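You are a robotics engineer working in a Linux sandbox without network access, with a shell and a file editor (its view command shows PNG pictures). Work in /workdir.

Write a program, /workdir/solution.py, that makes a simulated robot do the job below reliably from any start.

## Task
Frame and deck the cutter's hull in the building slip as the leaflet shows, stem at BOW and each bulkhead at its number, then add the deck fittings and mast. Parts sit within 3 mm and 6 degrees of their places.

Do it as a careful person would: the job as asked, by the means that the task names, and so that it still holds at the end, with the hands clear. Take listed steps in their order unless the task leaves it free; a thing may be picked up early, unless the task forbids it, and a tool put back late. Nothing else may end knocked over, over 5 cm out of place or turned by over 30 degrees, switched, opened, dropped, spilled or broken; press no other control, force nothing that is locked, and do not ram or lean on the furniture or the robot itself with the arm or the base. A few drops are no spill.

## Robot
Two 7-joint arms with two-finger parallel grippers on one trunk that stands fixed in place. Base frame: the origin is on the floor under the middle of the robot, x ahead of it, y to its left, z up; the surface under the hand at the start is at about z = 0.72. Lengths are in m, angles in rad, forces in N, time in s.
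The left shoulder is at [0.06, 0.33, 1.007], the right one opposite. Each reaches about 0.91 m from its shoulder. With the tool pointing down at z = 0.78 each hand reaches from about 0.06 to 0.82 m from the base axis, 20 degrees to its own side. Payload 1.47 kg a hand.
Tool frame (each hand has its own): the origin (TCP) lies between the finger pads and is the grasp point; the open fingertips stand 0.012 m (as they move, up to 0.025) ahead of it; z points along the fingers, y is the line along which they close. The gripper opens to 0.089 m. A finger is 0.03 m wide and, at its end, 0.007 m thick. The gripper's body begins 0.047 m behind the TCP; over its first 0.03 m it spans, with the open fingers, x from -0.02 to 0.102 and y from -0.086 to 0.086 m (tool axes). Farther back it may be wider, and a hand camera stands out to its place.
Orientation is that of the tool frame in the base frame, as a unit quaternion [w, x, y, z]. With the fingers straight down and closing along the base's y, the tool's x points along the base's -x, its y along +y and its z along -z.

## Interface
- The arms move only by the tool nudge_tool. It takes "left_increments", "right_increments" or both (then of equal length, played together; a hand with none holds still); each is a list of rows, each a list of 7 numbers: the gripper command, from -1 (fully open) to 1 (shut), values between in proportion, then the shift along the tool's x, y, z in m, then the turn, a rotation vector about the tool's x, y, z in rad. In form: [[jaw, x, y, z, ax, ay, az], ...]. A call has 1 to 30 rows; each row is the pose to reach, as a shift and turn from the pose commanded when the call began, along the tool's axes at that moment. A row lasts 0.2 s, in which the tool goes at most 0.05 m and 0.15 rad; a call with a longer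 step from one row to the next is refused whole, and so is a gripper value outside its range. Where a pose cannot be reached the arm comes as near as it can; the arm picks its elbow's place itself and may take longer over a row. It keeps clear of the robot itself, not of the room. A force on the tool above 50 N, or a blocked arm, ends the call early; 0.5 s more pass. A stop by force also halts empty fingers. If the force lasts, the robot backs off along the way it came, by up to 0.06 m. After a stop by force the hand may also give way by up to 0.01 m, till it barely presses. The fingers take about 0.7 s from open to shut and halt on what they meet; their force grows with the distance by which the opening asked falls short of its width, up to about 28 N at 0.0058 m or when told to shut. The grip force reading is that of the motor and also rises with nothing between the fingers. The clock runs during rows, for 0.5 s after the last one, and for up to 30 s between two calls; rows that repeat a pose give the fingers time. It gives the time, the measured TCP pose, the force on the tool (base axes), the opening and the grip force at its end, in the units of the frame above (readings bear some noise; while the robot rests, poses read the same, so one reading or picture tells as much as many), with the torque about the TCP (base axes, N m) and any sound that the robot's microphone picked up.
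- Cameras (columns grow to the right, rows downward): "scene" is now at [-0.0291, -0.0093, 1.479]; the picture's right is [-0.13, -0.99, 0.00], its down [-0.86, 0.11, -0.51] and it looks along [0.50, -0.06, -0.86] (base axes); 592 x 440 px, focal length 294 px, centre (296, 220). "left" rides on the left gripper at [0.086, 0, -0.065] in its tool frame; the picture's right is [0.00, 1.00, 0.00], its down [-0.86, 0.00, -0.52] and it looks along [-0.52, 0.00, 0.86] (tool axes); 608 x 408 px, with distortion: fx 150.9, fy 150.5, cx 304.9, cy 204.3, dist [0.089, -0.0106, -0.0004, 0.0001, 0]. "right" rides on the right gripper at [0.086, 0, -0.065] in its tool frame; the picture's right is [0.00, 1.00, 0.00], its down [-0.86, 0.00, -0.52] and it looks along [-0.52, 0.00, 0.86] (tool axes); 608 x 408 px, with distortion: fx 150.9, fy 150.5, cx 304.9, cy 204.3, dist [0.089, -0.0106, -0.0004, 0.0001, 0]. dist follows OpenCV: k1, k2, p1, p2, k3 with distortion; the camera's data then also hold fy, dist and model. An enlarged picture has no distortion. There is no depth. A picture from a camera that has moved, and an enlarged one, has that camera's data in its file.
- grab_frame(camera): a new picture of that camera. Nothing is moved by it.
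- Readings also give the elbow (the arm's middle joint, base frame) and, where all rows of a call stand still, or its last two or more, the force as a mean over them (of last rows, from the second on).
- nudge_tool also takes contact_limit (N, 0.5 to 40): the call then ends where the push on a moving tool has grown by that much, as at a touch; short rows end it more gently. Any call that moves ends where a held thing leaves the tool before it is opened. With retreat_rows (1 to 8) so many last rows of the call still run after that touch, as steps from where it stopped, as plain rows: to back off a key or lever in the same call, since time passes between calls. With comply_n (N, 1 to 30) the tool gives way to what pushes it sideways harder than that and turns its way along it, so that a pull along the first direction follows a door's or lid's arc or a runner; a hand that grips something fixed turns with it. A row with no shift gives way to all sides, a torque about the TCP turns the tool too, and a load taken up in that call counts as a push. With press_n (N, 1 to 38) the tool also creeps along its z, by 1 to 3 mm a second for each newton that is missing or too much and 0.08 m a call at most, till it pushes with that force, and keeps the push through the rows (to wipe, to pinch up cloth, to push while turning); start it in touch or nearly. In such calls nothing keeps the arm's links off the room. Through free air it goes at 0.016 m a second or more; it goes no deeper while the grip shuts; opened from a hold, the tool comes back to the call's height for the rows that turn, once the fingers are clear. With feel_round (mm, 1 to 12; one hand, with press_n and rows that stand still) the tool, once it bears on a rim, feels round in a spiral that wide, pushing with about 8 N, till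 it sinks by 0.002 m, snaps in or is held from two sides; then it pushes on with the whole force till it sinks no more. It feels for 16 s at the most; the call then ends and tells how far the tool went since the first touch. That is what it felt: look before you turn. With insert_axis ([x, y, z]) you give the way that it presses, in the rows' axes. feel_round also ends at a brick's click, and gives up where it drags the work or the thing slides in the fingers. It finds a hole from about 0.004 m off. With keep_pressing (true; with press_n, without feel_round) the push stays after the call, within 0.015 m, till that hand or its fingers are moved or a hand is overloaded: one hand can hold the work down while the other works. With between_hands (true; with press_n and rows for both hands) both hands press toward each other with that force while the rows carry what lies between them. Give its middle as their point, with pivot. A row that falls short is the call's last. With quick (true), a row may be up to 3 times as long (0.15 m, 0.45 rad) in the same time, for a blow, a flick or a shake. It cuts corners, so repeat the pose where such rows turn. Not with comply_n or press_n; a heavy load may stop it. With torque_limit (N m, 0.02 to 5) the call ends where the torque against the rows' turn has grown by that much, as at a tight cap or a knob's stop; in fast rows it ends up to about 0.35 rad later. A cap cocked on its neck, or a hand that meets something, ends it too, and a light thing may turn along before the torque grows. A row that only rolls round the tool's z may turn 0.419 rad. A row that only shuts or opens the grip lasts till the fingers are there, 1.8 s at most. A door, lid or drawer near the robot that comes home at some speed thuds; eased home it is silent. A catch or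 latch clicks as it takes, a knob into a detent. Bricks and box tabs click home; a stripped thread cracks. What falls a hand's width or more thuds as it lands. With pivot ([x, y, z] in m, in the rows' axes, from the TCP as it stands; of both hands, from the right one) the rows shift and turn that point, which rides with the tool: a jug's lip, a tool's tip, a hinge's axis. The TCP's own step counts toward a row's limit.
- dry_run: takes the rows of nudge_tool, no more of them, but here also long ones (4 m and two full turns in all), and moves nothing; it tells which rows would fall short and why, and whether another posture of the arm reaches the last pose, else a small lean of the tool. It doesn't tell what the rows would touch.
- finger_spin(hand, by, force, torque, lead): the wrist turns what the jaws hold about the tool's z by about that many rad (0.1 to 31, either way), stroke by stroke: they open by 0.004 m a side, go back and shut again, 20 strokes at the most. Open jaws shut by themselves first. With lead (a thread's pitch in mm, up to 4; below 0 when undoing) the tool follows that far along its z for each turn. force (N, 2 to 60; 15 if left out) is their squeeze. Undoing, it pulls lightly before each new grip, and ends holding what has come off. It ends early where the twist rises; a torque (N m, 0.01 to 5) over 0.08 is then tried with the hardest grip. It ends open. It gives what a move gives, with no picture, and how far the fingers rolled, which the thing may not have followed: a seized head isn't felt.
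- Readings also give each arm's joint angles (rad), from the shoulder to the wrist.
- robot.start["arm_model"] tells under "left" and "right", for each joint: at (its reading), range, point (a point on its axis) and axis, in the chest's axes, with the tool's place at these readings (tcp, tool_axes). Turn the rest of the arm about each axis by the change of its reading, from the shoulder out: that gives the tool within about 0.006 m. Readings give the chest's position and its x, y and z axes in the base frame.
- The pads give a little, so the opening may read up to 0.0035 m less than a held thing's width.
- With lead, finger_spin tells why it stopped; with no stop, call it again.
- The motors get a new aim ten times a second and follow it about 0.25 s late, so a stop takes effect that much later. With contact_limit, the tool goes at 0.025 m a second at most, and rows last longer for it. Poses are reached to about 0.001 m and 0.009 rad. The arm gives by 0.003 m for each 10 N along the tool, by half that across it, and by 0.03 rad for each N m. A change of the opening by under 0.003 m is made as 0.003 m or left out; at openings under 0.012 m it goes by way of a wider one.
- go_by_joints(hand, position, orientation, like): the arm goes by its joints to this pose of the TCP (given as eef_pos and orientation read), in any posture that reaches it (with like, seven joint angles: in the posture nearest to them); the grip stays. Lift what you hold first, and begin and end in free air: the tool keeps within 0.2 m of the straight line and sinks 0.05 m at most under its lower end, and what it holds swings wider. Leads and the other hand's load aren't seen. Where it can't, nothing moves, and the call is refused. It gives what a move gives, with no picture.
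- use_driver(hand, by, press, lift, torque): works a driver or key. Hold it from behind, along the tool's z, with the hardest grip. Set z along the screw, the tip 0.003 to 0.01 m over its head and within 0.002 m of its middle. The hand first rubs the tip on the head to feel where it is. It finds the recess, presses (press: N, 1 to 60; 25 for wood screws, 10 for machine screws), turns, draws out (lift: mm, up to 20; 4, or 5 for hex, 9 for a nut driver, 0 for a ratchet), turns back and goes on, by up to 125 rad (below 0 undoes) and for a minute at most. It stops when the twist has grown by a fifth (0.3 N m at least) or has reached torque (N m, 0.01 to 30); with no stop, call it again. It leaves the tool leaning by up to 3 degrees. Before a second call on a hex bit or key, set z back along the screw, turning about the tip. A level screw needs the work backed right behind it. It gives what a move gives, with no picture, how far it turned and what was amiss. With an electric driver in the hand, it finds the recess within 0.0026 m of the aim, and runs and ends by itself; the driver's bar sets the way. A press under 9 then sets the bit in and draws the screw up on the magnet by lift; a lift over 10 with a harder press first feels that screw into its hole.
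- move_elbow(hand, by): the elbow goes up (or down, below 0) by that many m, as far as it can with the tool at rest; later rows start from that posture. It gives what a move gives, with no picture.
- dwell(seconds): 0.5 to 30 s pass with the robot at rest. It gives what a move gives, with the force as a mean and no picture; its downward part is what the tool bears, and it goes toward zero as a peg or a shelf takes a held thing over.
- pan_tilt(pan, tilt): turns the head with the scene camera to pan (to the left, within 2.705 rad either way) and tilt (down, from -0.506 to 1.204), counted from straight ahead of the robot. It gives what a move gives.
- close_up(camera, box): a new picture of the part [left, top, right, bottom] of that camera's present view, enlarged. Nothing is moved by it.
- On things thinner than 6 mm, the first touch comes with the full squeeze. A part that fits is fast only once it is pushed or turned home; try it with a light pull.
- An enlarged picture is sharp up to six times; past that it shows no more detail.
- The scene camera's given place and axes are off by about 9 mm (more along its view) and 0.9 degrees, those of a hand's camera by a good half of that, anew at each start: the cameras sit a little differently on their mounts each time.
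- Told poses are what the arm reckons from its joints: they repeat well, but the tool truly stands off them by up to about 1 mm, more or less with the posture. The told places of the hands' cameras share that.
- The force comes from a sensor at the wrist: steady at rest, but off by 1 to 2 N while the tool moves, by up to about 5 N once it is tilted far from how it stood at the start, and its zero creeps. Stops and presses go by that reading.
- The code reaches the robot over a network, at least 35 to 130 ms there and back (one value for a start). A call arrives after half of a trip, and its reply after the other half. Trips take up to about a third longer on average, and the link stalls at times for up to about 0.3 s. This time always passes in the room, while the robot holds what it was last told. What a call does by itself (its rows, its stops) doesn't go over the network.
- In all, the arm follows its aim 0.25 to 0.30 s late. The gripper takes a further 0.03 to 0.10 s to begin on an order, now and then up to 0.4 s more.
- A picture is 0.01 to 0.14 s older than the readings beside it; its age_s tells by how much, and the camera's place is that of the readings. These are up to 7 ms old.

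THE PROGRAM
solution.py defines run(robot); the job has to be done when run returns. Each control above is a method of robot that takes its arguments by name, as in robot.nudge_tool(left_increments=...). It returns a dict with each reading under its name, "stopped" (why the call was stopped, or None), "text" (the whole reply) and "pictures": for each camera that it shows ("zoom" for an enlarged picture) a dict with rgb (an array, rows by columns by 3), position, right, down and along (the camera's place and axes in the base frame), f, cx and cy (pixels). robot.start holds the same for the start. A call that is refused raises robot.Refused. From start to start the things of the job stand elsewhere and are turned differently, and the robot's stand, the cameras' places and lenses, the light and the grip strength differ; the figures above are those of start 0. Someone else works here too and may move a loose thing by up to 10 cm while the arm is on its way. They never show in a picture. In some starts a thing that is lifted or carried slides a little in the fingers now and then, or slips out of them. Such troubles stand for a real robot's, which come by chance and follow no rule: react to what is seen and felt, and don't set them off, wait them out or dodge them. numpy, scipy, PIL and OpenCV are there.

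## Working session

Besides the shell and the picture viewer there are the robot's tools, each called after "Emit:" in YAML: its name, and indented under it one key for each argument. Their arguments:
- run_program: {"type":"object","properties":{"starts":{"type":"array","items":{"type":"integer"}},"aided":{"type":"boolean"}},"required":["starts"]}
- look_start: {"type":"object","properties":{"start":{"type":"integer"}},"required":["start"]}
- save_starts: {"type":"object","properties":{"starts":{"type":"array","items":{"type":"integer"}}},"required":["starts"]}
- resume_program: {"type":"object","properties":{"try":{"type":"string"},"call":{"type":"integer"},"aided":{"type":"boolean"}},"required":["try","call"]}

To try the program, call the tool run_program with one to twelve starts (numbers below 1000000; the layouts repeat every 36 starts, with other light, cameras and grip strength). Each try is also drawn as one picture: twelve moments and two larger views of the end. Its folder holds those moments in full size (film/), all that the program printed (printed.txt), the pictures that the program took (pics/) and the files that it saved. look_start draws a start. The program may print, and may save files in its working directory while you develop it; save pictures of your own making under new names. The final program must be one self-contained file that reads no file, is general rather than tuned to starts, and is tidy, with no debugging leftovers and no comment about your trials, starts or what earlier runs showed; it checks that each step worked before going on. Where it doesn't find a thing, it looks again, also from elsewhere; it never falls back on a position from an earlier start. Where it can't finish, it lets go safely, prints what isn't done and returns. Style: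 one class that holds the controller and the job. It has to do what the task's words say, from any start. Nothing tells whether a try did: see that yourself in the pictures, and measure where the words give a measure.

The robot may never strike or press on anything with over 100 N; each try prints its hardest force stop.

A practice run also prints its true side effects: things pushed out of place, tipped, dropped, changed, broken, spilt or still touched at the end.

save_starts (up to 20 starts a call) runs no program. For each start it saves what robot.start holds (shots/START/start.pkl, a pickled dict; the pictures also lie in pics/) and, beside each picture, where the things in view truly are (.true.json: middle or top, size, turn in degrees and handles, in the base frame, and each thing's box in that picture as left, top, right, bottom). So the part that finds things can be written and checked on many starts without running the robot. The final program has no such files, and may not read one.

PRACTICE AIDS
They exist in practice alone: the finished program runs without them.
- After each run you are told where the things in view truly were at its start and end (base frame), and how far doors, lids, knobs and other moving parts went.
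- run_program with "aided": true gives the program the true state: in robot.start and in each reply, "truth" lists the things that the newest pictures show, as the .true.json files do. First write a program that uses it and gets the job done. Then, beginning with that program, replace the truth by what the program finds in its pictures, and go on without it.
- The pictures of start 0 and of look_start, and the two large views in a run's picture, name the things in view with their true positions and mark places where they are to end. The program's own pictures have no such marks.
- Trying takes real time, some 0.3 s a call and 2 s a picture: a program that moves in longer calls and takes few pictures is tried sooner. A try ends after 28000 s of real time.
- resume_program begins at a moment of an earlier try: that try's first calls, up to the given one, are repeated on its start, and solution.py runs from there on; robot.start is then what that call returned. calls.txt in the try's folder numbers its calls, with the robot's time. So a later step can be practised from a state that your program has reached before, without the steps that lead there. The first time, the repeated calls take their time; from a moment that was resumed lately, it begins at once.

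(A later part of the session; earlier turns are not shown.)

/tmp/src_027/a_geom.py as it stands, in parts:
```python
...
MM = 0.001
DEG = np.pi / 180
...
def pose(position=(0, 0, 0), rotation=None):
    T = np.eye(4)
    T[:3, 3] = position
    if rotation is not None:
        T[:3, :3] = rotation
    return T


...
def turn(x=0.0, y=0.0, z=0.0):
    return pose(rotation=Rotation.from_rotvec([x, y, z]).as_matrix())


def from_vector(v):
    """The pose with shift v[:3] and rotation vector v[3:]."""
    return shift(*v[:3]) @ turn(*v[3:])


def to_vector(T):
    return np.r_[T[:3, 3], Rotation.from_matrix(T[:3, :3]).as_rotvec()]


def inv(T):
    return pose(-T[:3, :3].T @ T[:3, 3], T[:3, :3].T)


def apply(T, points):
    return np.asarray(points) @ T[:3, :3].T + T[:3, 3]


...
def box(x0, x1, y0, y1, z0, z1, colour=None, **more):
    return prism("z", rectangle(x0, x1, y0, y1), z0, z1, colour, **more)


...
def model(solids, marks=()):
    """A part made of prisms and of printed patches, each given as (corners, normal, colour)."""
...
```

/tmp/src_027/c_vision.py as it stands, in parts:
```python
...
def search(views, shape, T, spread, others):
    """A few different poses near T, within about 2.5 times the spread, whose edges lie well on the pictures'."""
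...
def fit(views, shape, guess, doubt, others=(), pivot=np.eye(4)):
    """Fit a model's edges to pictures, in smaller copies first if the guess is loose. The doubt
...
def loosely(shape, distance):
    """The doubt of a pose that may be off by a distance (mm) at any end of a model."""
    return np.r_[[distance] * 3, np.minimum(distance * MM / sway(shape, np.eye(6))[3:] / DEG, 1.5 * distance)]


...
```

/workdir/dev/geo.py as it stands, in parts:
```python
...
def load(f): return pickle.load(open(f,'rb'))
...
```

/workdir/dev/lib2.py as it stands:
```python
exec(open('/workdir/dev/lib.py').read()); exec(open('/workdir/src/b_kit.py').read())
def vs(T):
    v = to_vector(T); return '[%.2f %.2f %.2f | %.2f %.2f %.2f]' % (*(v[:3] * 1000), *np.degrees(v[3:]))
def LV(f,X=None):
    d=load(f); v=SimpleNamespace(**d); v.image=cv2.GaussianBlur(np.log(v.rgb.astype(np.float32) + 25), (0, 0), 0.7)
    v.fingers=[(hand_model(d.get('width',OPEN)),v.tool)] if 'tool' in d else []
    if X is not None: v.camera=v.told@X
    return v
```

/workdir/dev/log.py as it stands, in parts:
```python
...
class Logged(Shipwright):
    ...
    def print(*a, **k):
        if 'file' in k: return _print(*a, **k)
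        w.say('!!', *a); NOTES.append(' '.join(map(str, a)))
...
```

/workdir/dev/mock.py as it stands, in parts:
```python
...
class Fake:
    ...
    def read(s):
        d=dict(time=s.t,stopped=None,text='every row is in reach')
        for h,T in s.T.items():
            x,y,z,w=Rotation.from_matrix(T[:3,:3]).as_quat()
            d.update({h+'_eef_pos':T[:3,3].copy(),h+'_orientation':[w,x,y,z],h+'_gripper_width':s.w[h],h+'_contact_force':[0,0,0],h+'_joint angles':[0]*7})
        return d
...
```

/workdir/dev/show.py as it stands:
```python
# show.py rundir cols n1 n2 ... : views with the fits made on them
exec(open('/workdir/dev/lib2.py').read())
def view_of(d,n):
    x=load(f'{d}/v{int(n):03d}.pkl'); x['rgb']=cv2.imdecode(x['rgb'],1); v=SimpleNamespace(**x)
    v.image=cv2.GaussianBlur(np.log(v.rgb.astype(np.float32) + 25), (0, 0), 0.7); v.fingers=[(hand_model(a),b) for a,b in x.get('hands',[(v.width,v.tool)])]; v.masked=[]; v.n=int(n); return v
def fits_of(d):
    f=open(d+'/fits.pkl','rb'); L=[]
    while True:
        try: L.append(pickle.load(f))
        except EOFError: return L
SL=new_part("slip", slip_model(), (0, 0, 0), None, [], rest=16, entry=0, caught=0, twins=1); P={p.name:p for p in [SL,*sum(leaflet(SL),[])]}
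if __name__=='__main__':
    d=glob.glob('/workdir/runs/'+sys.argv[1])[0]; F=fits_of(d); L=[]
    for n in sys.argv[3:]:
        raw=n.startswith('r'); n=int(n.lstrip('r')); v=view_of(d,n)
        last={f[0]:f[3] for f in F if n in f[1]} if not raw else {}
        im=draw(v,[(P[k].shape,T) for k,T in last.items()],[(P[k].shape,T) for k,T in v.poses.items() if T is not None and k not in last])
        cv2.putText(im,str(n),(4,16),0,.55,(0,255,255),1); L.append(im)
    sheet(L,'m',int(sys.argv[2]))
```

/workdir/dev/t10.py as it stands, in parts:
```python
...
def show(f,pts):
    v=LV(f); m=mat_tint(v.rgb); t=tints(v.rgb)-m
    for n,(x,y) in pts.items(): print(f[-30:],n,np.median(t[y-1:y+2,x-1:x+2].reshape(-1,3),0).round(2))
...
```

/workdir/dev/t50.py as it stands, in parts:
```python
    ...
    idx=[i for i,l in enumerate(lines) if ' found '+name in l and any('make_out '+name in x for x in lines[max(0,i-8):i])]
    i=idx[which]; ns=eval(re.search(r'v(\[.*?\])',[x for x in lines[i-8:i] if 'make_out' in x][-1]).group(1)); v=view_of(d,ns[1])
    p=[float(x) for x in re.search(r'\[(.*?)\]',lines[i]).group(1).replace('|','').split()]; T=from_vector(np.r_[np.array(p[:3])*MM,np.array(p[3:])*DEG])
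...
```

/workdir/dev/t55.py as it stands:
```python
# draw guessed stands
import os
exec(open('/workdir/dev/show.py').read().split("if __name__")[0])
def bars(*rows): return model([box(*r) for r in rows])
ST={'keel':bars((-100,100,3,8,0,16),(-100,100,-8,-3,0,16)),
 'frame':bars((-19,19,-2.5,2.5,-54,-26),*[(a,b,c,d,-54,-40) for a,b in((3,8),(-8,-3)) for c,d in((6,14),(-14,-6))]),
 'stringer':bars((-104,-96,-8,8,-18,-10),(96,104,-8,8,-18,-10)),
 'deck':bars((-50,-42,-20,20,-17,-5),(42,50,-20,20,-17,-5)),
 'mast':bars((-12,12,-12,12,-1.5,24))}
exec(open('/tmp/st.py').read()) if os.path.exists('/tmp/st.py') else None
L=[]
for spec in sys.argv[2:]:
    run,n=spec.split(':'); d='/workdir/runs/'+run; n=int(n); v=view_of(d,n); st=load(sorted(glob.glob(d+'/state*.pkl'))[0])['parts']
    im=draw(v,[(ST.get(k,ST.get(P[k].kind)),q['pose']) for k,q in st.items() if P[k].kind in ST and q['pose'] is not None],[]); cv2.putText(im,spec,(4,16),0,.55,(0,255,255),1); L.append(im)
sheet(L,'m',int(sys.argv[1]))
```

View /workdir/pics/m.png

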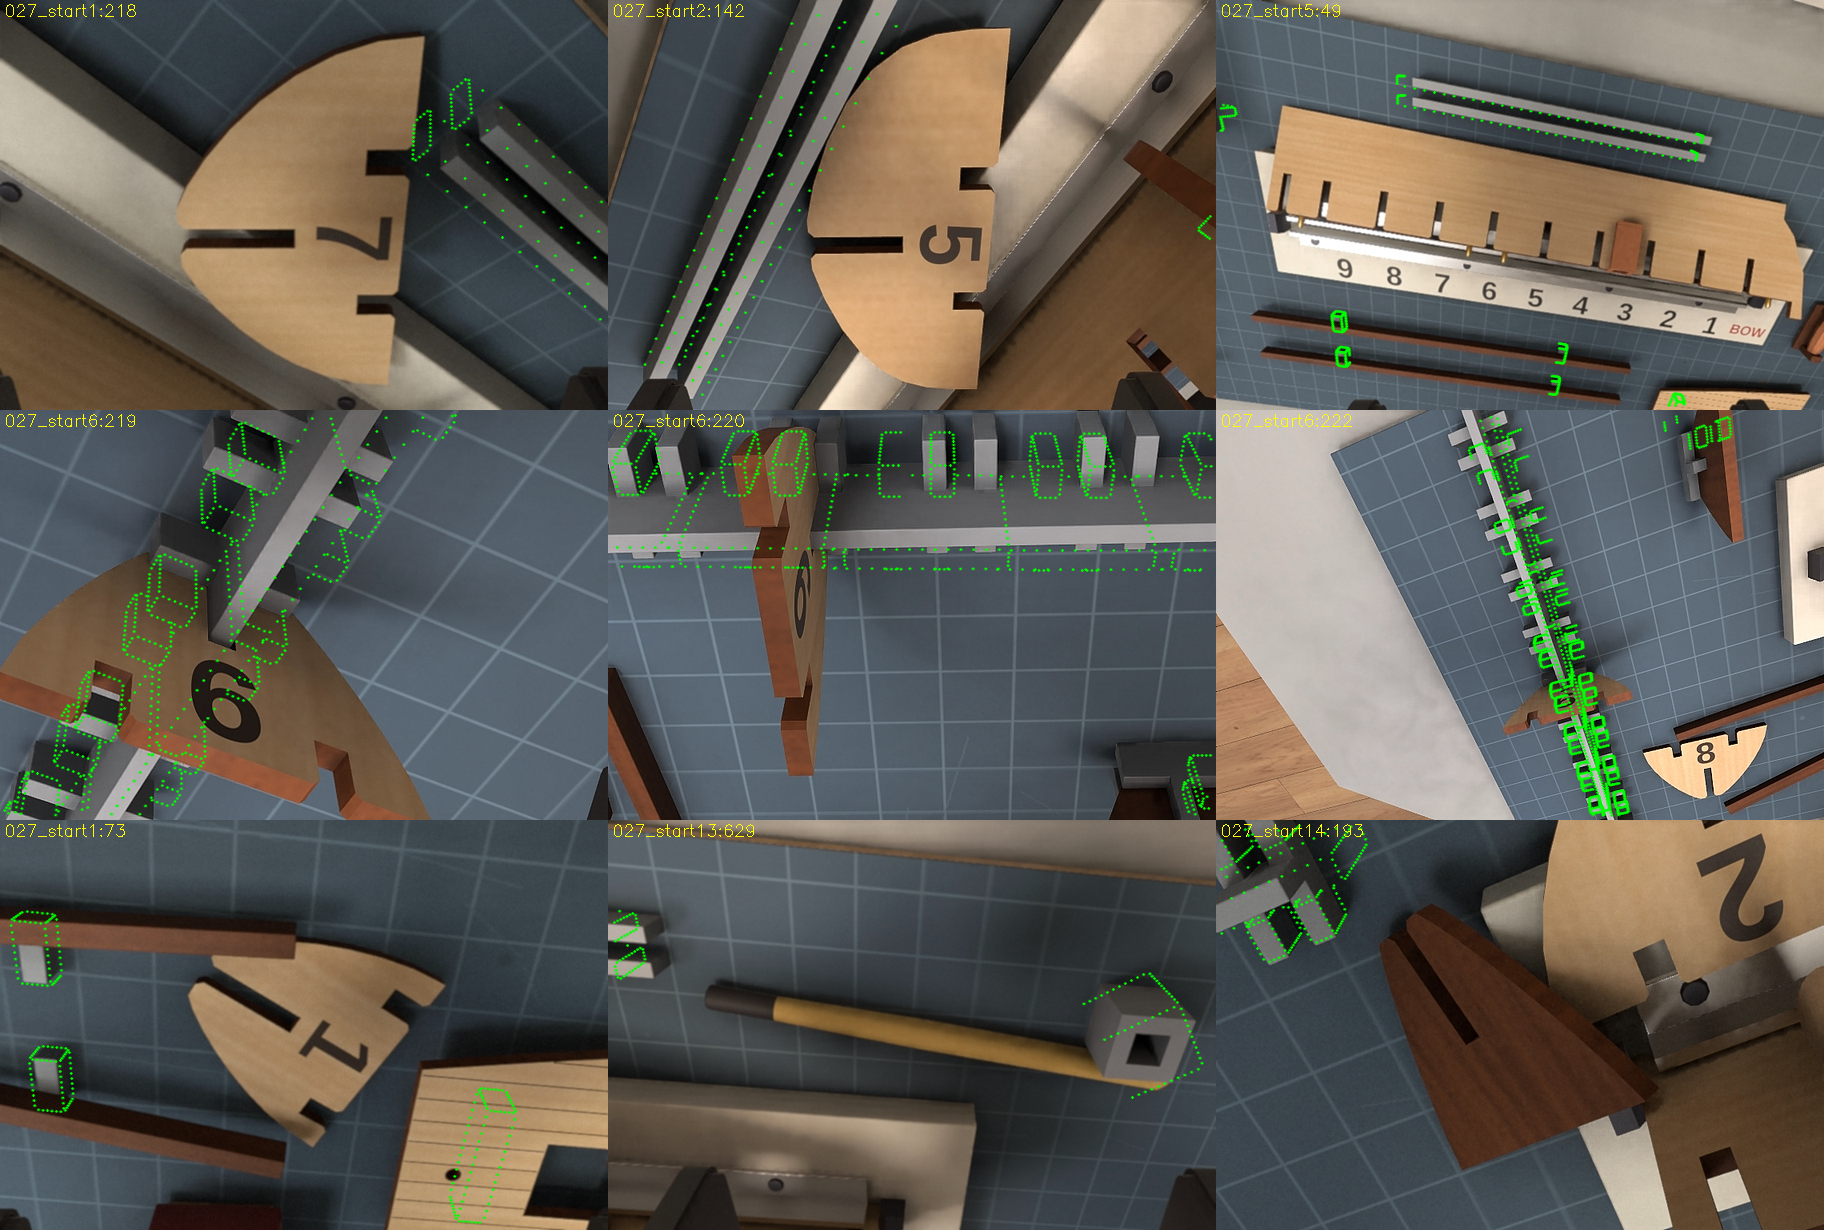

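```bash
cd /workdir; grep -E "make_out (windlass|mast)" runs/027_start13/log.txt | cut -c1-140 | head -14;  grep -E "make_out (aft|fore)" runs/027_start{4,7,35,14}/log.txt | cut -c1-140 | head -14; cat > /tmp/st.py <<'E'
ST['keel']=bars((-92,108,3,8,0,16),(-92,108,-8,-3,0,16))
E
```

```text
 126  250.7 make_out windlass v[31, 32, 33] [235.51 -166.23 732.74 | 20.57 -16.73 -101.30] tilt 23 sh 0.92/0.89 n 466 col 0.89 cpu 15
1398 2738.5 make_out windlass v[269, 270, 271] [379.11 -241.13 736.85 | -126.39 -87.88 34.55] tilt 146 sh 0.37/0.27 n 405 col 0.43 cpu 10
1408 2766.5 make_out windlass v[272, 273, 274] [379.23 -234.99 733.85 | -158.13 50.61 0.02] tilt 166 sh 0.33/0.24 n 375 col 0.46 cpu 10
1419 2793.8 make_out windlass v[275, 276, 277] [363.43 -222.50 736.08 | -154.41 41.86 -41.56] tilt 147 sh 0.39/0.36 n 241 col 0.54 cpu 9
1429 2819.8 make_out windlass v[278, 279, 280] [179.40 -12.61 733.70 | -91.24 -96.76 40.81] tilt 127 sh 0.28/0.18 n 522 col 0.27 cpu 12
1441 2851.4 make_out windlass v[281, 282, 283] [380.11 -232.73 736.82 | 166.73 -60.63 16.49] tilt 169 sh 0.37/0.30 n 331 col 0.36 cpu 9
1454 2880.5 make_out windlass v[284, 285, 286] [380.24 -234.87 734.35 | 59.23 164.95 16.34] tilt 169 sh 0.49/0.44 n 401 col 0.44 cpu 7
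1466 2908.6 make_out windlass v[287, 288, 289] [380.12 -235.02 732.60 | -55.22 -168.38 -12.72] tilt 171 sh 0.31/0.23 n 332 col 0.46 cpu 9
1475 2932.5 make_out windlass v[290, 291, 292] [379.56 -236.35 728.80 | -164.51 60.58 -2.98] tilt 175 sh 0.30/0.24 n 351 col 0.50 cpu 10
1484 2958.1 make_out windlass v[293, 294, 295] [380.19 -226.94 754.46 | -159.87 54.77 -9.17] tilt 168 sh 0.41/0.36 n 194 col 0.45 cpu 8
1494 2984.4 make_out windlass v[296, 297, 298] [672.11 -261.26 761.43 | 11.45 -158.45 -51.06] tilt 142 sh 0.35/0.29 n 505 col 0.45 cpu 10
1503 3010.2 make_out windlass v[299, 300, 301] [665.69 -267.13 738.85 | 0.83 171.95 33.13] tilt 158 sh 0.32/0.31 n 458 col 0.40 cpu 10
1538 3065.2 make_out windlass v[302, 303, 304, 305, 306, 307, 308, 309] [379.43 -239.79 747.35 | 44.50 145.75 64.15] tilt 132 sh 0.43/0.32 n
1547 3097.9 make_out windlass v[310, 311, 312] [381.71 -233.02 732.23 | -59.13 -162.20 3.32] tilt 172 sh 0.38/0.34 n 329 col 0.46 cpu 12
runs/027_start4/log.txt:1103 2005.0 make_out aft deck v[207, 208, 209] [443.64 -49.82 816.66 | 3.32 -3.32 -91.73] tilt 4 sh 0.96/0.93 n 749 
runs/027_start4/log.txt:1112 2033.5 make_out aft deck v[210, 211, 212] [443.94 -49.75 816.59 | 3.43 -3.48 -91.66] tilt 4 sh 0.97/0.95 n 937 
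runs/027_start4/log.txt:1184 2157.5 make_out fore deck v[223, 224, 225] [452.44 -375.23 754.17 | 11.51 -11.97 -80.09] tilt 15 sh 0.82/0.71 n
runs/027_start4/log.txt:1199 2192.9 make_out fore deck v[226, 227, 228] [452.21 -375.05 752.95 | 10.60 -12.39 -79.73] tilt 15 sh 0.79/0.74 n
runs/027_start4/log.txt:1217 2241.7 make_out fore deck v[229, 230, 231] [455.06 -388.02 752.83 | 9.24 -11.55 -84.13] tilt 13 sh 0.86/0.79 n 
runs/027_start4/log.txt:1226 2265.7 make_out fore deck v[232, 233, 234] [455.41 -387.87 752.01 | 8.96 -11.20 -84.18] tilt 13 sh 0.83/0.75 n 
runs/027_start7/log.txt:1464 2774.2 make_out fore deck v[282, 283, 284] [510.08 -401.78 742.00 | -179.66 -7.25 0.11] tilt 180 sh 0.99/0.98 n
runs/027_start7/log.txt:1477 2805.6 make_out fore deck v[285, 286, 287] [509.97 -401.66 746.53 | 0.13 0.01 4.53] tilt 0 sh 0.98/0.96 n 1073 
runs/027_start35/log.txt:1060 1837.2 make_out aft deck v[195, 196, 197] [312.67 -254.83 747.02 | 0.14 0.25 -94.54] tilt 0 sh 0.98/0.93 n 614
runs/027_start35/log.txt:1070 1865.9 make_out aft deck v[198, 199, 200] [312.77 -254.49 741.56 | 122.11 -132.22 -0.16] tilt 180 sh 0.98/0.96
runs/027_start35/log.txt:1142 1987.9 make_out fore deck v[211, 212, 213] [461.94 -395.87 742.00 | -179.53 -9.10 -0.11] tilt 180 sh 0.99/0.98
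runs/027_start35/log.txt:1153 2020.2 make_out fore deck v[214, 215, 216] [461.92 -395.74 746.58 | 0.15 -0.12 5.76] tilt 0 sh 0.97/0.96 n 106
runs/027_start14/log.txt:1327 2618.4 make_out aft deck v[253, 254, 255] [313.43 -255.45 746.93 | 0.03 0.19 -96.55] tilt 0 sh 0.99/0.94 n 622
runs/027_start14/log.txt:1341 2649.1 make_out aft deck v[256, 257, 258] [313.68 -255.49 741.74 | 119.91 -134.24 -0.16] tilt 180 sh 0.96/0.93
```

```bash
cd /workdir; OMP_NUM_THREADS=1 python3 dev/t55.py 3 027_start13:269 027_start13:270 027_start13:271 027_start13:273 027_start13:297 027_start13:303 027_start13:306 027_start13:307 027_start13:309
```

```text
(no output)
```

View /workdir/pics/m.png

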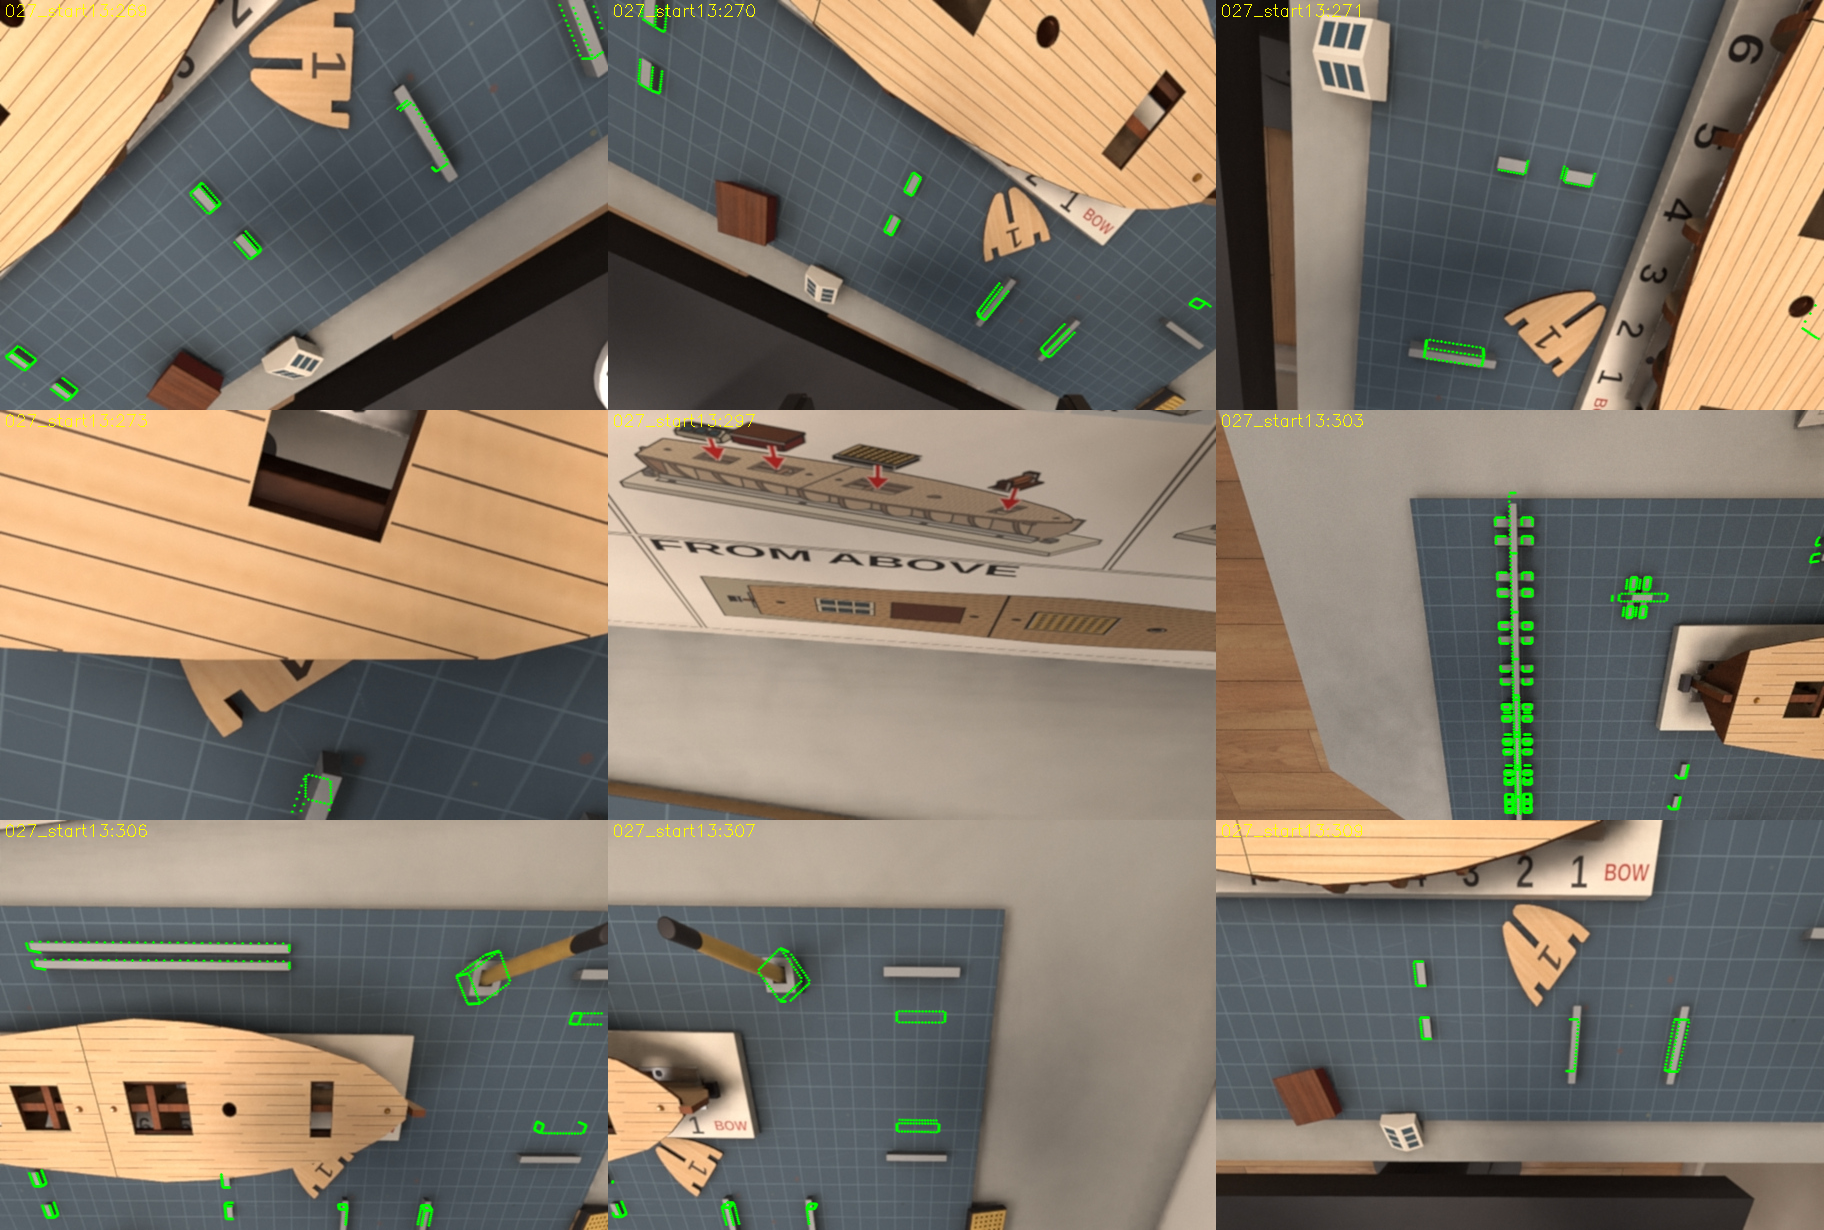

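```bash
cd /workdir; cat > dev/t56.py <<'E'
exec(open('/workdir/dev/show.py').read().split("if __name__")[0])
def bars(*rows): return model([box(*r) for r in rows])
def trial(run,ns,name,make,grid,doubt=(2,2,.3,.1,.1,.6)):
    d='/workdir/runs/'+run; V=[view_of(d,n) for n in ns]; T=load(sorted(glob.glob(d+'/state*.pkl'))[0])['parts'][name]['pose']; R=[]
    if name=='mast': T=pose(T[:3,3])@turn(z=-np.pi/2)
    for g in product(*grid):
        f=fit(V,bars(*make(*g)),T,doubt,[]); R.append((f.share,g,vs(inv(T)@f.pose),f.count))
    print(run,name,vs(T))
    for r in sorted(R,reverse=True)[:3]: print('   %.2f'%r[0],*r[1:])
def vs(T):
    v = to_vector(T); return '[%.1f %.1f %.1f | %.1f %.1f %.1f]' % (*(v[:3] * 1000), *np.degrees(v[3:]))
trial('027_start13',[306,307,308,309,270,269,271],'fore deck',lambda a,l,w:[(s*a-w,s*a+w,-l,l,-17,-5) for s in(1,-1)],[(70,73,76,79,82),(28,30,32),(2.5,3,4)],(6,3,.3,.1,.1,1))
trial('027_start13',[306,307,308,309,270,269,271],'aft deck',lambda a,l,w:[(s*a-w,s*a+w,-l,l,-17,-5) for s in(1,-1)],[(44,46,48,50),(28,30,32),(2.5,3,4)])
trial('027_start13',[306,309,270,269,271,304,305],'port stringer',lambda a,l,w:[(s*a-w,s*a+w,-l,l,-18,-10) for s in(1,-1)],[(98,100,102),(7,8,9),(2.5,3,4)])
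trial('027_start13',[306,307,303,302],'keel',lambda l,w,h:[(8-l,8+l,s*(3+w/2)-w/2,s*(3+w/2)+w/2,0,h) for s in(1,-1)],[(98,100,102),(4,5,6),(12,14,16,18,20)])
trial('027_start1',[217,218,463,464],'keel',lambda l,w,h:[(8-l,8+l,s*(3+w/2)-w/2,s*(3+w/2)+w/2,0,h) for s in(1,-1)],[(98,100,102),(4,5,6),(12,14,16,18,20)])
trial('027_start13',[628,629,630,306,307],'mast',lambda w,h:[(-w,w,-w,w,-1.5,h)],[(10,11,12,13,14),(20,24,28,32,36,40)],(2,2,.3,.1,.1,3))
E
OMP_NUM_THREADS=1 python3 dev/t56.py
```

```text
027_start13 fore deck [462.2 -461.5 748.7 | -1.7 -0.0 0.1]
   0.73 (76, 30, 3) [-0.7 0.4 -0.4 | 0.0 -0.1 0.0] 314
   0.71 (76, 30, 4) [-0.9 0.4 -0.4 | 0.0 -0.1 0.0] 362
   0.70 (76, 32, 3) [-0.6 -1.9 -0.4 | -0.0 -0.1 0.1] 313
027_start13 aft deck [307.2 -302.8 748.2 | -0.5 -0.5 -90.0]
   0.77 (44, 30, 3) [0.2 0.1 -0.5 | 0.0 -0.1 0.2] 656
   0.71 (44, 32, 3) [0.2 -1.8 -0.5 | 0.0 -0.1 -0.0] 651
   0.66 (44, 30, 2.5) [0.1 -0.0 -0.6 | 0.0 -0.0 0.1] 667
027_start13 port stringer [319.8 -31.7 747.6 | -1.4 1.2 -89.9]
   0.86 (100, 8, 3) [0.4 0.0 -0.2 | 0.0 0.1 -0.1] 338
   0.76 (100, 9, 3) [0.4 0.9 -0.2 | 0.0 0.1 -0.2] 359
   0.75 (102, 8, 3) [2.0 -0.1 -0.4 | 0.0 0.0 -0.1] 338
027_start13 keel [547.9 -92.1 728.9 | -0.1 -0.2 -89.9]
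   0.89 (100, 5, 14) [-0.3 -0.2 -0.9 | 0.0 0.0 -0.1] 222
   0.89 (100, 5, 12) [-0.2 -0.1 0.2 | 0.0 0.1 -0.1] 218
   0.86 (98, 5, 16) [-0.4 -0.5 -0.3 | 0.0 0.0 -0.1] 202
027_start1 keel [547.6 -191.9 730.4 | -0.0 0.0 -89.8]
   0.92 (100, 5, 12) [-0.2 0.6 -0.8 | -0.0 0.1 -0.0] 277
   0.84 (102, 5, 12) [1.7 0.7 -0.7 | -0.0 0.1 -0.0] 278
   0.82 (98, 5, 12) [-2.3 0.7 -0.6 | 0.0 0.1 -0.0] 267
027_start13 mast [534.9 -353.3 732.3 | 0.0 0.0 -90.0]
   0.81 (11, 20) [-0.9 0.1 1.7 | 0.0 -0.0 -0.5] 319
   0.80 (11, 24) [-1.0 0.1 -1.6 | -0.0 -0.1 -0.7] 325
   0.62 (12, 24) [0.0 -0.9 -1.1 | -0.0 -0.1 -0.7] 336
```

```bash
cd /workdir; cat dev/sub.py; cat src/c_vision.py | sed -n 1,213p | grep -nE "^def |\"\"\"" | head -60; grep -n "def best" -B2 -A25 src/c_vision.py; grep -n "def merit" -A8 src/c_*.py; grep -n "def loosely" -A8 src/c_*.py; grep -n "racked\|racks\|stands(" src/*
```

```text
def sub(f,a,b):
    s=open(f).read(); assert s.count(a)==1,(f,a,s.count(a)); open(f,'w').write(s.replace(a,b))
def cut(f,a,b,new):
    s=open(f).read(); assert s.count(a)==1,(f,a,s.count(a)); i=s.index(a); j=s.index(b,i+1) if b else len(s); open(f,'w').write(s[:i]+new+s[j:])
A,B,V,C,D,E,F,G=['/workdir/src/'+n+'.py' for n in 'a_geom b_kit c_vision c_with_scan d_arm e_job f_plan g_hand'.split()]; L='/workdir/dev/log.py'
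5:def project(view, points):
6:    """Pixels and depths of points of the base frame."""
12:def in_picture(view, pixels, margin):
17:def visible_edges(view, shape, T, others, most=700):
18:    """Indices of the edge points of a model that show as a clean line in a view."""
37:def edge_profiles(view, shape, T, index, reach):
38:    """For edge points: the edge strength across each, out to reach (m), and how many
39:    pixels the point goes across for each unit of a small shift and turn of the model."""
58:def edge_peaks(strength, radius, keep=6):
59:    """Places (pixels from the middle) and weights of the strongest edges in each profile."""
68:def edge_weight(strength):
72:def sway(shape, spread):
73:    """How far a model's corners go at most with each column of a spread."""
78:def importance(slopes):
79:    """Weights of edge points, more for the few that tell what the many others leave open."""
85:def search(views, shape, T, spread, others):
86:    """A few different poses near T, within about 2.5 times the spread, whose edges lie well on the pictures'."""
119:def refine(views, shape, T, guess, spread, others):
120:    """Draw a model's edges onto the nearest edges of the pictures. Gives the pose, its covariance,
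121:    and the share of the model's edge points that lie on an edge, in all views and in the worst."""
152:def shrunk(view, factor):
158:def fit(views, shape, guess, doubt, others=(), pivot=np.eye(4)):
159:    """Fit a model's edges to pictures, in smaller copies first if the guess is loose. The doubt
160:    tells how far off it may be, as shifts (mm) and turns (degrees) of a pivot on the model."""
175:def loosely(shape, distance):
176:    """The doubt of a pose that may be off by a distance (mm) at any end of a model."""
180:def merit(found):
181:    """The share of a fit, which counts for less where little of the model shows."""
185:def best(fits, key=lambda found: found.share):
189:def make_view(picture, tool, correction):
195:def solve_mount(views, fits):
196:    """How a hand's camera sits off its mount, from fits of one thing that rests level in
197:    its views. Gives that correction and the thing's pose."""
183-
184-
185:def best(fits, key=lambda found: found.share):
186-    return max(fits, key=key)
187-
188-
189-def make_view(picture, tool, correction):
190-    image = cv2.GaussianBlur(np.log(picture["rgb"].astype(np.float32) + 25), (0, 0), 0.7)
191-    return SimpleNamespace(image=image, rgb=picture["rgb"], tool=tool, camera=tool @ MOUNT @ correction, f=picture["f"],
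192-                           centre=np.array([picture["cx"], picture["cy"]]) - 0.5, masked=[])
193-
194-
195-def solve_mount(views, fits):
196-    """How a hand's camera sits off its mount, from fits of one thing that rests level in
197-    its views. Gives that correction and the thing's pose."""
198-    seen = [inv(view.camera) @ found.pose for view, found in zip(views, fits)]
199-    scales = []
200-    for view, found in zip(views, fits):
201-        wobble = adjoint(inv(found.pose) @ view.tool) * ([0.0004] * 3 + [0.001] * 3)
202-        scales.append(np.linalg.inv(np.linalg.cholesky(9 * found.covariance + wobble @ wobble.T)))
203-
204-    def thing(x):
205-        return pose(fits[0].pose[:3, 3] + x[6:9]) @ turn(z=yaw_of(fits[0].pose) + x[9])
206-
207-    def misses(x):
208-        return np.array([scale @ to_vector(inv(thing(x)) @ view.tool @ MOUNT @ from_vector(x[:6]) @ T)
209-                         for view, T, scale in zip(views, seen, scales)])
210-
src/c_vision.py:180:def merit(found):
src/c_vision.py-181-    """The share of a fit, which counts for less where little of the model shows."""
src/c_vision.py-182-    return found.share * min(1.0, found.count / 160)
src/c_vision.py-183-
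src/c_vision.py-184-
src/c_vision.py-185-def best(fits, key=lambda found: found.share):
src/c_vision.py-186-    return max(fits, key=key)
src/c_vision.py-187-
src/c_vision.py-188-
src/c_vision.py:175:def loosely(shape, distance):
src/c_vision.py-176-    """The doubt of a pose that may be off by a distance (mm) at any end of a model."""
src/c_vision.py-177-    return np.r_[[distance] * 3, np.minimum(distance * MM / sway(shape, np.eye(6))[3:] / DEG, 1.5 * distance)]
src/c_vision.py-178-
src/c_vision.py-179-
src/c_vision.py-180-def merit(found):
src/c_vision.py-181-    """The share of a fit, which counts for less where little of the model shows."""
src/c_vision.py-182-    return found.share * min(1.0, found.count / 160)
src/c_vision.py-183-
src/b_kit.py:312:                           pose=None, sure=False, done=False, racked=kind != "fitting", haunts=[], setbacks=[])
src/d_arm.py:23:        self.racks = {}
src/e_job.py:103:                self.racks[part.name] = points[(points[:, 2] < MAT + 0.025) & part.racked]
src/e_job.py:115:        points = np.vstack([apply(self.slip.pose, self.slip.shape.corners), *self.racks.values()])
src/e_job.py:124:                outside = np.linalg.norm(T[:2, 3] - np.clip(T[:2, 3], *self.mat_area())) * (not part.racked)
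src/f_plan.py:9:    def stands(self, part):
src/f_plan.py:11:        return np.vstack([np.zeros((1, 3))] + [points for name, points in self.racks.items() if name != part.name])
src/f_plan.py:18:                         for points in (self.cloud(part), self.stands(part)))
src/f_plan.py:84:        points = np.r_[self.cloud(part), self.stands(part)]
src/g_hand.py:41:        for way in self.ways_out(part) if part.haunts or not part.racked else []:
```

```bash
cd /workdir; grep -n "^def fit" -A62 src/c_vision.py
```

```text
158:def fit(views, shape, guess, doubt, others=(), pivot=np.eye(4)):
159-    """Fit a model's edges to pictures, in smaller copies first if the guess is loose. The doubt
160-    tells how far off it may be, as shifts (mm) and turns (degrees) of a pivot on the model."""
161-    spread = adjoint(pivot) * np.multiply(doubt, [MM] * 3 + [DEG] * 3)
162-    scale = max(view.f / np.linalg.norm(view.camera[:3, 3] - guess[:3, 3]) for view in views)
163-    factor = min(4, int(scale * sway(shape, spread).max() / 3))
164-    if factor > 1:
165-        small, starts = [shrunk(view, factor) for view in views], []
166-        for T in search(small, shape, guess, spread, others):
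167-            rough = refine(small, shape, T, guess, spread, others)
168-            wider = np.linalg.inv(4 * rough.covariance) + np.linalg.inv(spread @ spread.T)
169-            starts += search(views, shape, rough.pose, np.linalg.cholesky(np.linalg.inv(wider)), others)[:1]
170-    else:
171-        starts = search(views, shape, guess, spread, others)
172-    return best([refine(views, shape, T, guess, spread, others) for T in starts])
173-
174-
175-def loosely(shape, distance):
176-    """The doubt of a pose that may be off by a distance (mm) at any end of a model."""
177-    return np.r_[[distance] * 3, np.minimum(distance * MM / sway(shape, np.eye(6))[3:] / DEG, 1.5 * distance)]
178-
179-
180-def merit(found):
181-    """The share of a fit, which counts for less where little of the model shows."""
182-    return found.share * min(1.0, found.count / 160)
183-
184-
185-def best(fits, key=lambda found: found.share):
186-    return max(fits, key=key)
187-
188-
189-def make_view(picture, tool, correction):
190-    image = cv2.GaussianBlur(np.log(picture["rgb"].astype(np.float32) + 25), (0, 0), 0.7)
191-    return SimpleNamespace(image=image, rgb=picture["rgb"], tool=tool, camera=tool @ MOUNT @ correction, f=picture["f"],
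192-                           centre=np.array([picture["cx"], picture["cy"]]) - 0.5, masked=[])
193-
194-
195-def solve_mount(views, fits):
196-    """How a hand's camera sits off its mount, from fits of one thing that rests level in
197-    its views. Gives that correction and the thing's pose."""
198-    seen = [inv(view.camera) @ found.pose for view, found in zip(views, fits)]
199-    scales = []
200-    for view, found in zip(views, fits):
201-        wobble = adjoint(inv(found.pose) @ view.tool) * ([0.0004] * 3 + [0.001] * 3)
202-        scales.append(np.linalg.inv(np.linalg.cholesky(9 * found.covariance + wobble @ wobble.T)))
203-
204-    def thing(x):
205-        return pose(fits[0].pose[:3, 3] + x[6:9]) @ turn(z=yaw_of(fits[0].pose) + x[9])
206-
207-    def misses(x):
208-        return np.array([scale @ to_vector(inv(thing(x)) @ view.tool @ MOUNT @ from_vector(x[:6]) @ T)
209-                         for view, T, scale in zip(views, seen, scales)])
210-
211-    x = least_squares(lambda x: np.r_[misses(x).ravel(), x[:3] / 0.008, x[3:6] / 0.008], np.zeros(10),
212-                      loss="soft_l1", x_scale=0.001).x
213-    return from_vector(x[:6]), thing(x)
```

```bash
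cd /workdir; sed -n 85,150p src/c_vision.py; cat > dev/t57.py <<'E'
# neighbours in the close views of a part found anew
import re
exec(open('/workdir/dev/show.py').read().split("if __name__")[0])
def vs(T):
    v = to_vector(T); return '[%.1f %.1f %.1f | %.1f %.1f %.1f]' % (*(v[:3] * 1000), *np.degrees(v[3:]))
for run in sys.argv[1:]:
    d='/workdir/runs/'+run; lines=open(d+'/log.txt').read().split('\n'); started=False; done=set()
    for i,l in enumerate(lines):
        started|='=====' in l
        m=re.search(r'CHECK (.*) True',l)
        if m: done.add(m.group(1))
        m=re.search(r' found (.*?) \[(.*?)\]',l)
        if m and started:
            ns=eval(re.search(r'v(\[.*?\])',[x for x in lines[i-9:i] if 'make_out' in x][-1]).group(1)); V=[view_of(d,n) for n in ns]; poses=dict(V[0].poses)
            p=[float(x) for x in m.group(2).replace('|','').split()]; poses[m.group(1)]=from_vector(np.r_[np.array(p[:3])*MM,np.array(p[3:])*DEG])
            for k,T in poses.items():
                if T is not None and k not in done and k not in(m.group(1),'slip'):
                    f=fit(V,P[k].shape,T,loosely(P[k].shape,1.5),[(P[a].shape,X) for a,X in poses.items() if a!=k and X is not None])
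                    if f.count>10: print(run[4:],ns[1],m.group(1)[-6:],k[-10:].replace(' ','_'),'%.2f'%f.share,f.count,'%.1f'%(1000*np.linalg.norm(apply(f.pose,P[k].shape.corners)-apply(T,P[k].shape.corners),axis=1).max()),flush=True)
E
export OMP_NUM_THREADS=1; (timeout 500 python3 dev/t57.py 027_start4 027_start7 027_start14 > /tmp/a0 & timeout 500 python3 dev/t57.py 027_start35 027_start11 027_start1 > /tmp/a1; wait); cat /tmp/a0 /tmp/a1 | wc -l; cat /tmp/a0 /tmp/a1 | awk '{s=$(NF-2); c=$(NF-1); b=int(s*10); k=(c<60?0:(c<150?1:2)); h[b,k]++} END{for(b=0;b<=10;b++) print b/10, h[b,0]+0, h[b,1]+0, h[b,2]+0}'
```

```text
def search(views, shape, T, spread, others):
    """A few different poses near T, within about 2.5 times the spread, whose edges lie well on the pictures'."""
    reach = 2.5 * np.linalg.norm(sway(shape, spread))
    tables = []
    for view in views:
        index = visible_edges(view, shape, T, others, 500 // len(views) + 100)
        if len(index) > 5:
            strength, slope, radius = edge_profiles(view, shape, T, index, reach)
            weight = edge_weight(strength).astype(np.float32)
            tables.append((weight - cv2.blur(weight, (21, 1)), slope @ spread, radius))
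    if not tables:
        return [T]
    slopes = np.vstack([table[1] for table in tables])
    counts = importance(slopes)
    metric = (slopes.T * counts) @ slopes
    counts = np.split(counts, np.cumsum([len(table[1]) for table in tables])[:-1])
    random = np.random.default_rng(0)
    trials = np.r_[np.zeros((1, 6)), random.normal(size=(3000, 6)) * random.uniform(0.3, 1.6, (3000, 1))]
    for blur, keep in ((2.5, 30), (1.8, 20), (1.2, 10), (0.8, 3)):
        score = -0.002 * np.sum(trials ** 2, 1)
        for (weight, slope, radius), count in zip(tables, counts):
            soft = cv2.GaussianBlur(weight, (0, 0), blur, sigmaY=0.01) * np.sqrt(blur)
            column = np.clip(np.round(trials @ slope.T + radius), 0, 2 * radius).astype(int)
            score = score + soft[np.arange(len(soft)), column] @ count
        trials, leaders = trials[np.argsort(-score)], []
        while len(trials) and len(leaders) < keep:
            leaders.append(trials[0])
            apart = trials - trials[0]
            trials = trials[np.sum(apart @ metric * apart, 1) > 2.0]
        jitter = random.normal(size=(1200, 6)) * blur / 7 * random.random((1200, 1))
        trials = np.r_[leaders, np.resize(leaders, (1200, 6)) + jitter]
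    return [T @ from_vector(spread @ leader) for leader in leaders]


def refine(views, shape, T, guess, spread, others):
    """Draw a model's edges onto the nearest edges of the pictures. Gives the pose, its covariance,
    and the share of the model's edge points that lie on an edge, in all views and in the worst."""
    prior = np.linalg.inv(spread @ spread.T)
    for widths in ((2.2, 1.8, 1.5), (1.8, 1.4, 1.1), (1.1, 0.9, 0.7, 0.7)):
        places, weights, slopes = [], [], []
        for view in views:
            index = visible_edges(view, shape, T, others)
            if len(index) > 5:
                strength, slope, radius = edge_profiles(view, shape, T, index, 0)
                place, weight = edge_peaks(strength, radius)
                places.append(place), weights.append(weight), slopes.append(slope)
        if not places:
            return SimpleNamespace(pose=guess, covariance=spread @ spread.T, share=0.0, worst=0.0, count=0)
        place, weight, slope = map(np.concatenate, (places, weights, slopes))
        step, strayed = np.zeros(6), to_vector(inv(guess) @ T)
        for width in widths:
            miss = place - (slope @ step)[:, None]
            claim = weight * np.exp(-0.5 * (miss / width) ** 2)
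            claim /= claim.sum(1, keepdims=True) + 0.25
            trust = min(1.0, 60 / len(slope)) / (0.6 * width) ** 2
            information = trust * (slope.T * claim.sum(1)) @ slope + prior
            pull = trust * slope.T @ np.sum(claim * miss, 1) - prior @ (strayed + step)
            step = step + np.linalg.solve(information, pull)
        T = T @ from_vector(step)
    miss = place - (slope @ step)[:, None]
    hits = np.max(weight * (np.abs(miss) < np.hypot(1, 0.00025 * np.linalg.norm(slope[:, :3], axis=1))[:, None]), 1)
    each = np.split(hits, np.cumsum([len(rows) for rows in slopes])[:-1])
    worst = min((np.mean(rows) for rows in each if len(rows) > 30), default=np.mean(hits))
    return SimpleNamespace(pose=T, covariance=np.linalg.inv(information), share=hits @ importance(slope @ spread),
                           worst=worst, count=len(hits))

302
0 0 0 0
0.1 0 0 0
0.2 0 0 0
0.3 0 10 10
0.4 3 12 5
0.5 3 7 1
0.6 2 2 4
0.7 9 17 7
0.8 11 13 56
0.9 36 36 52
1 6 0 0
```

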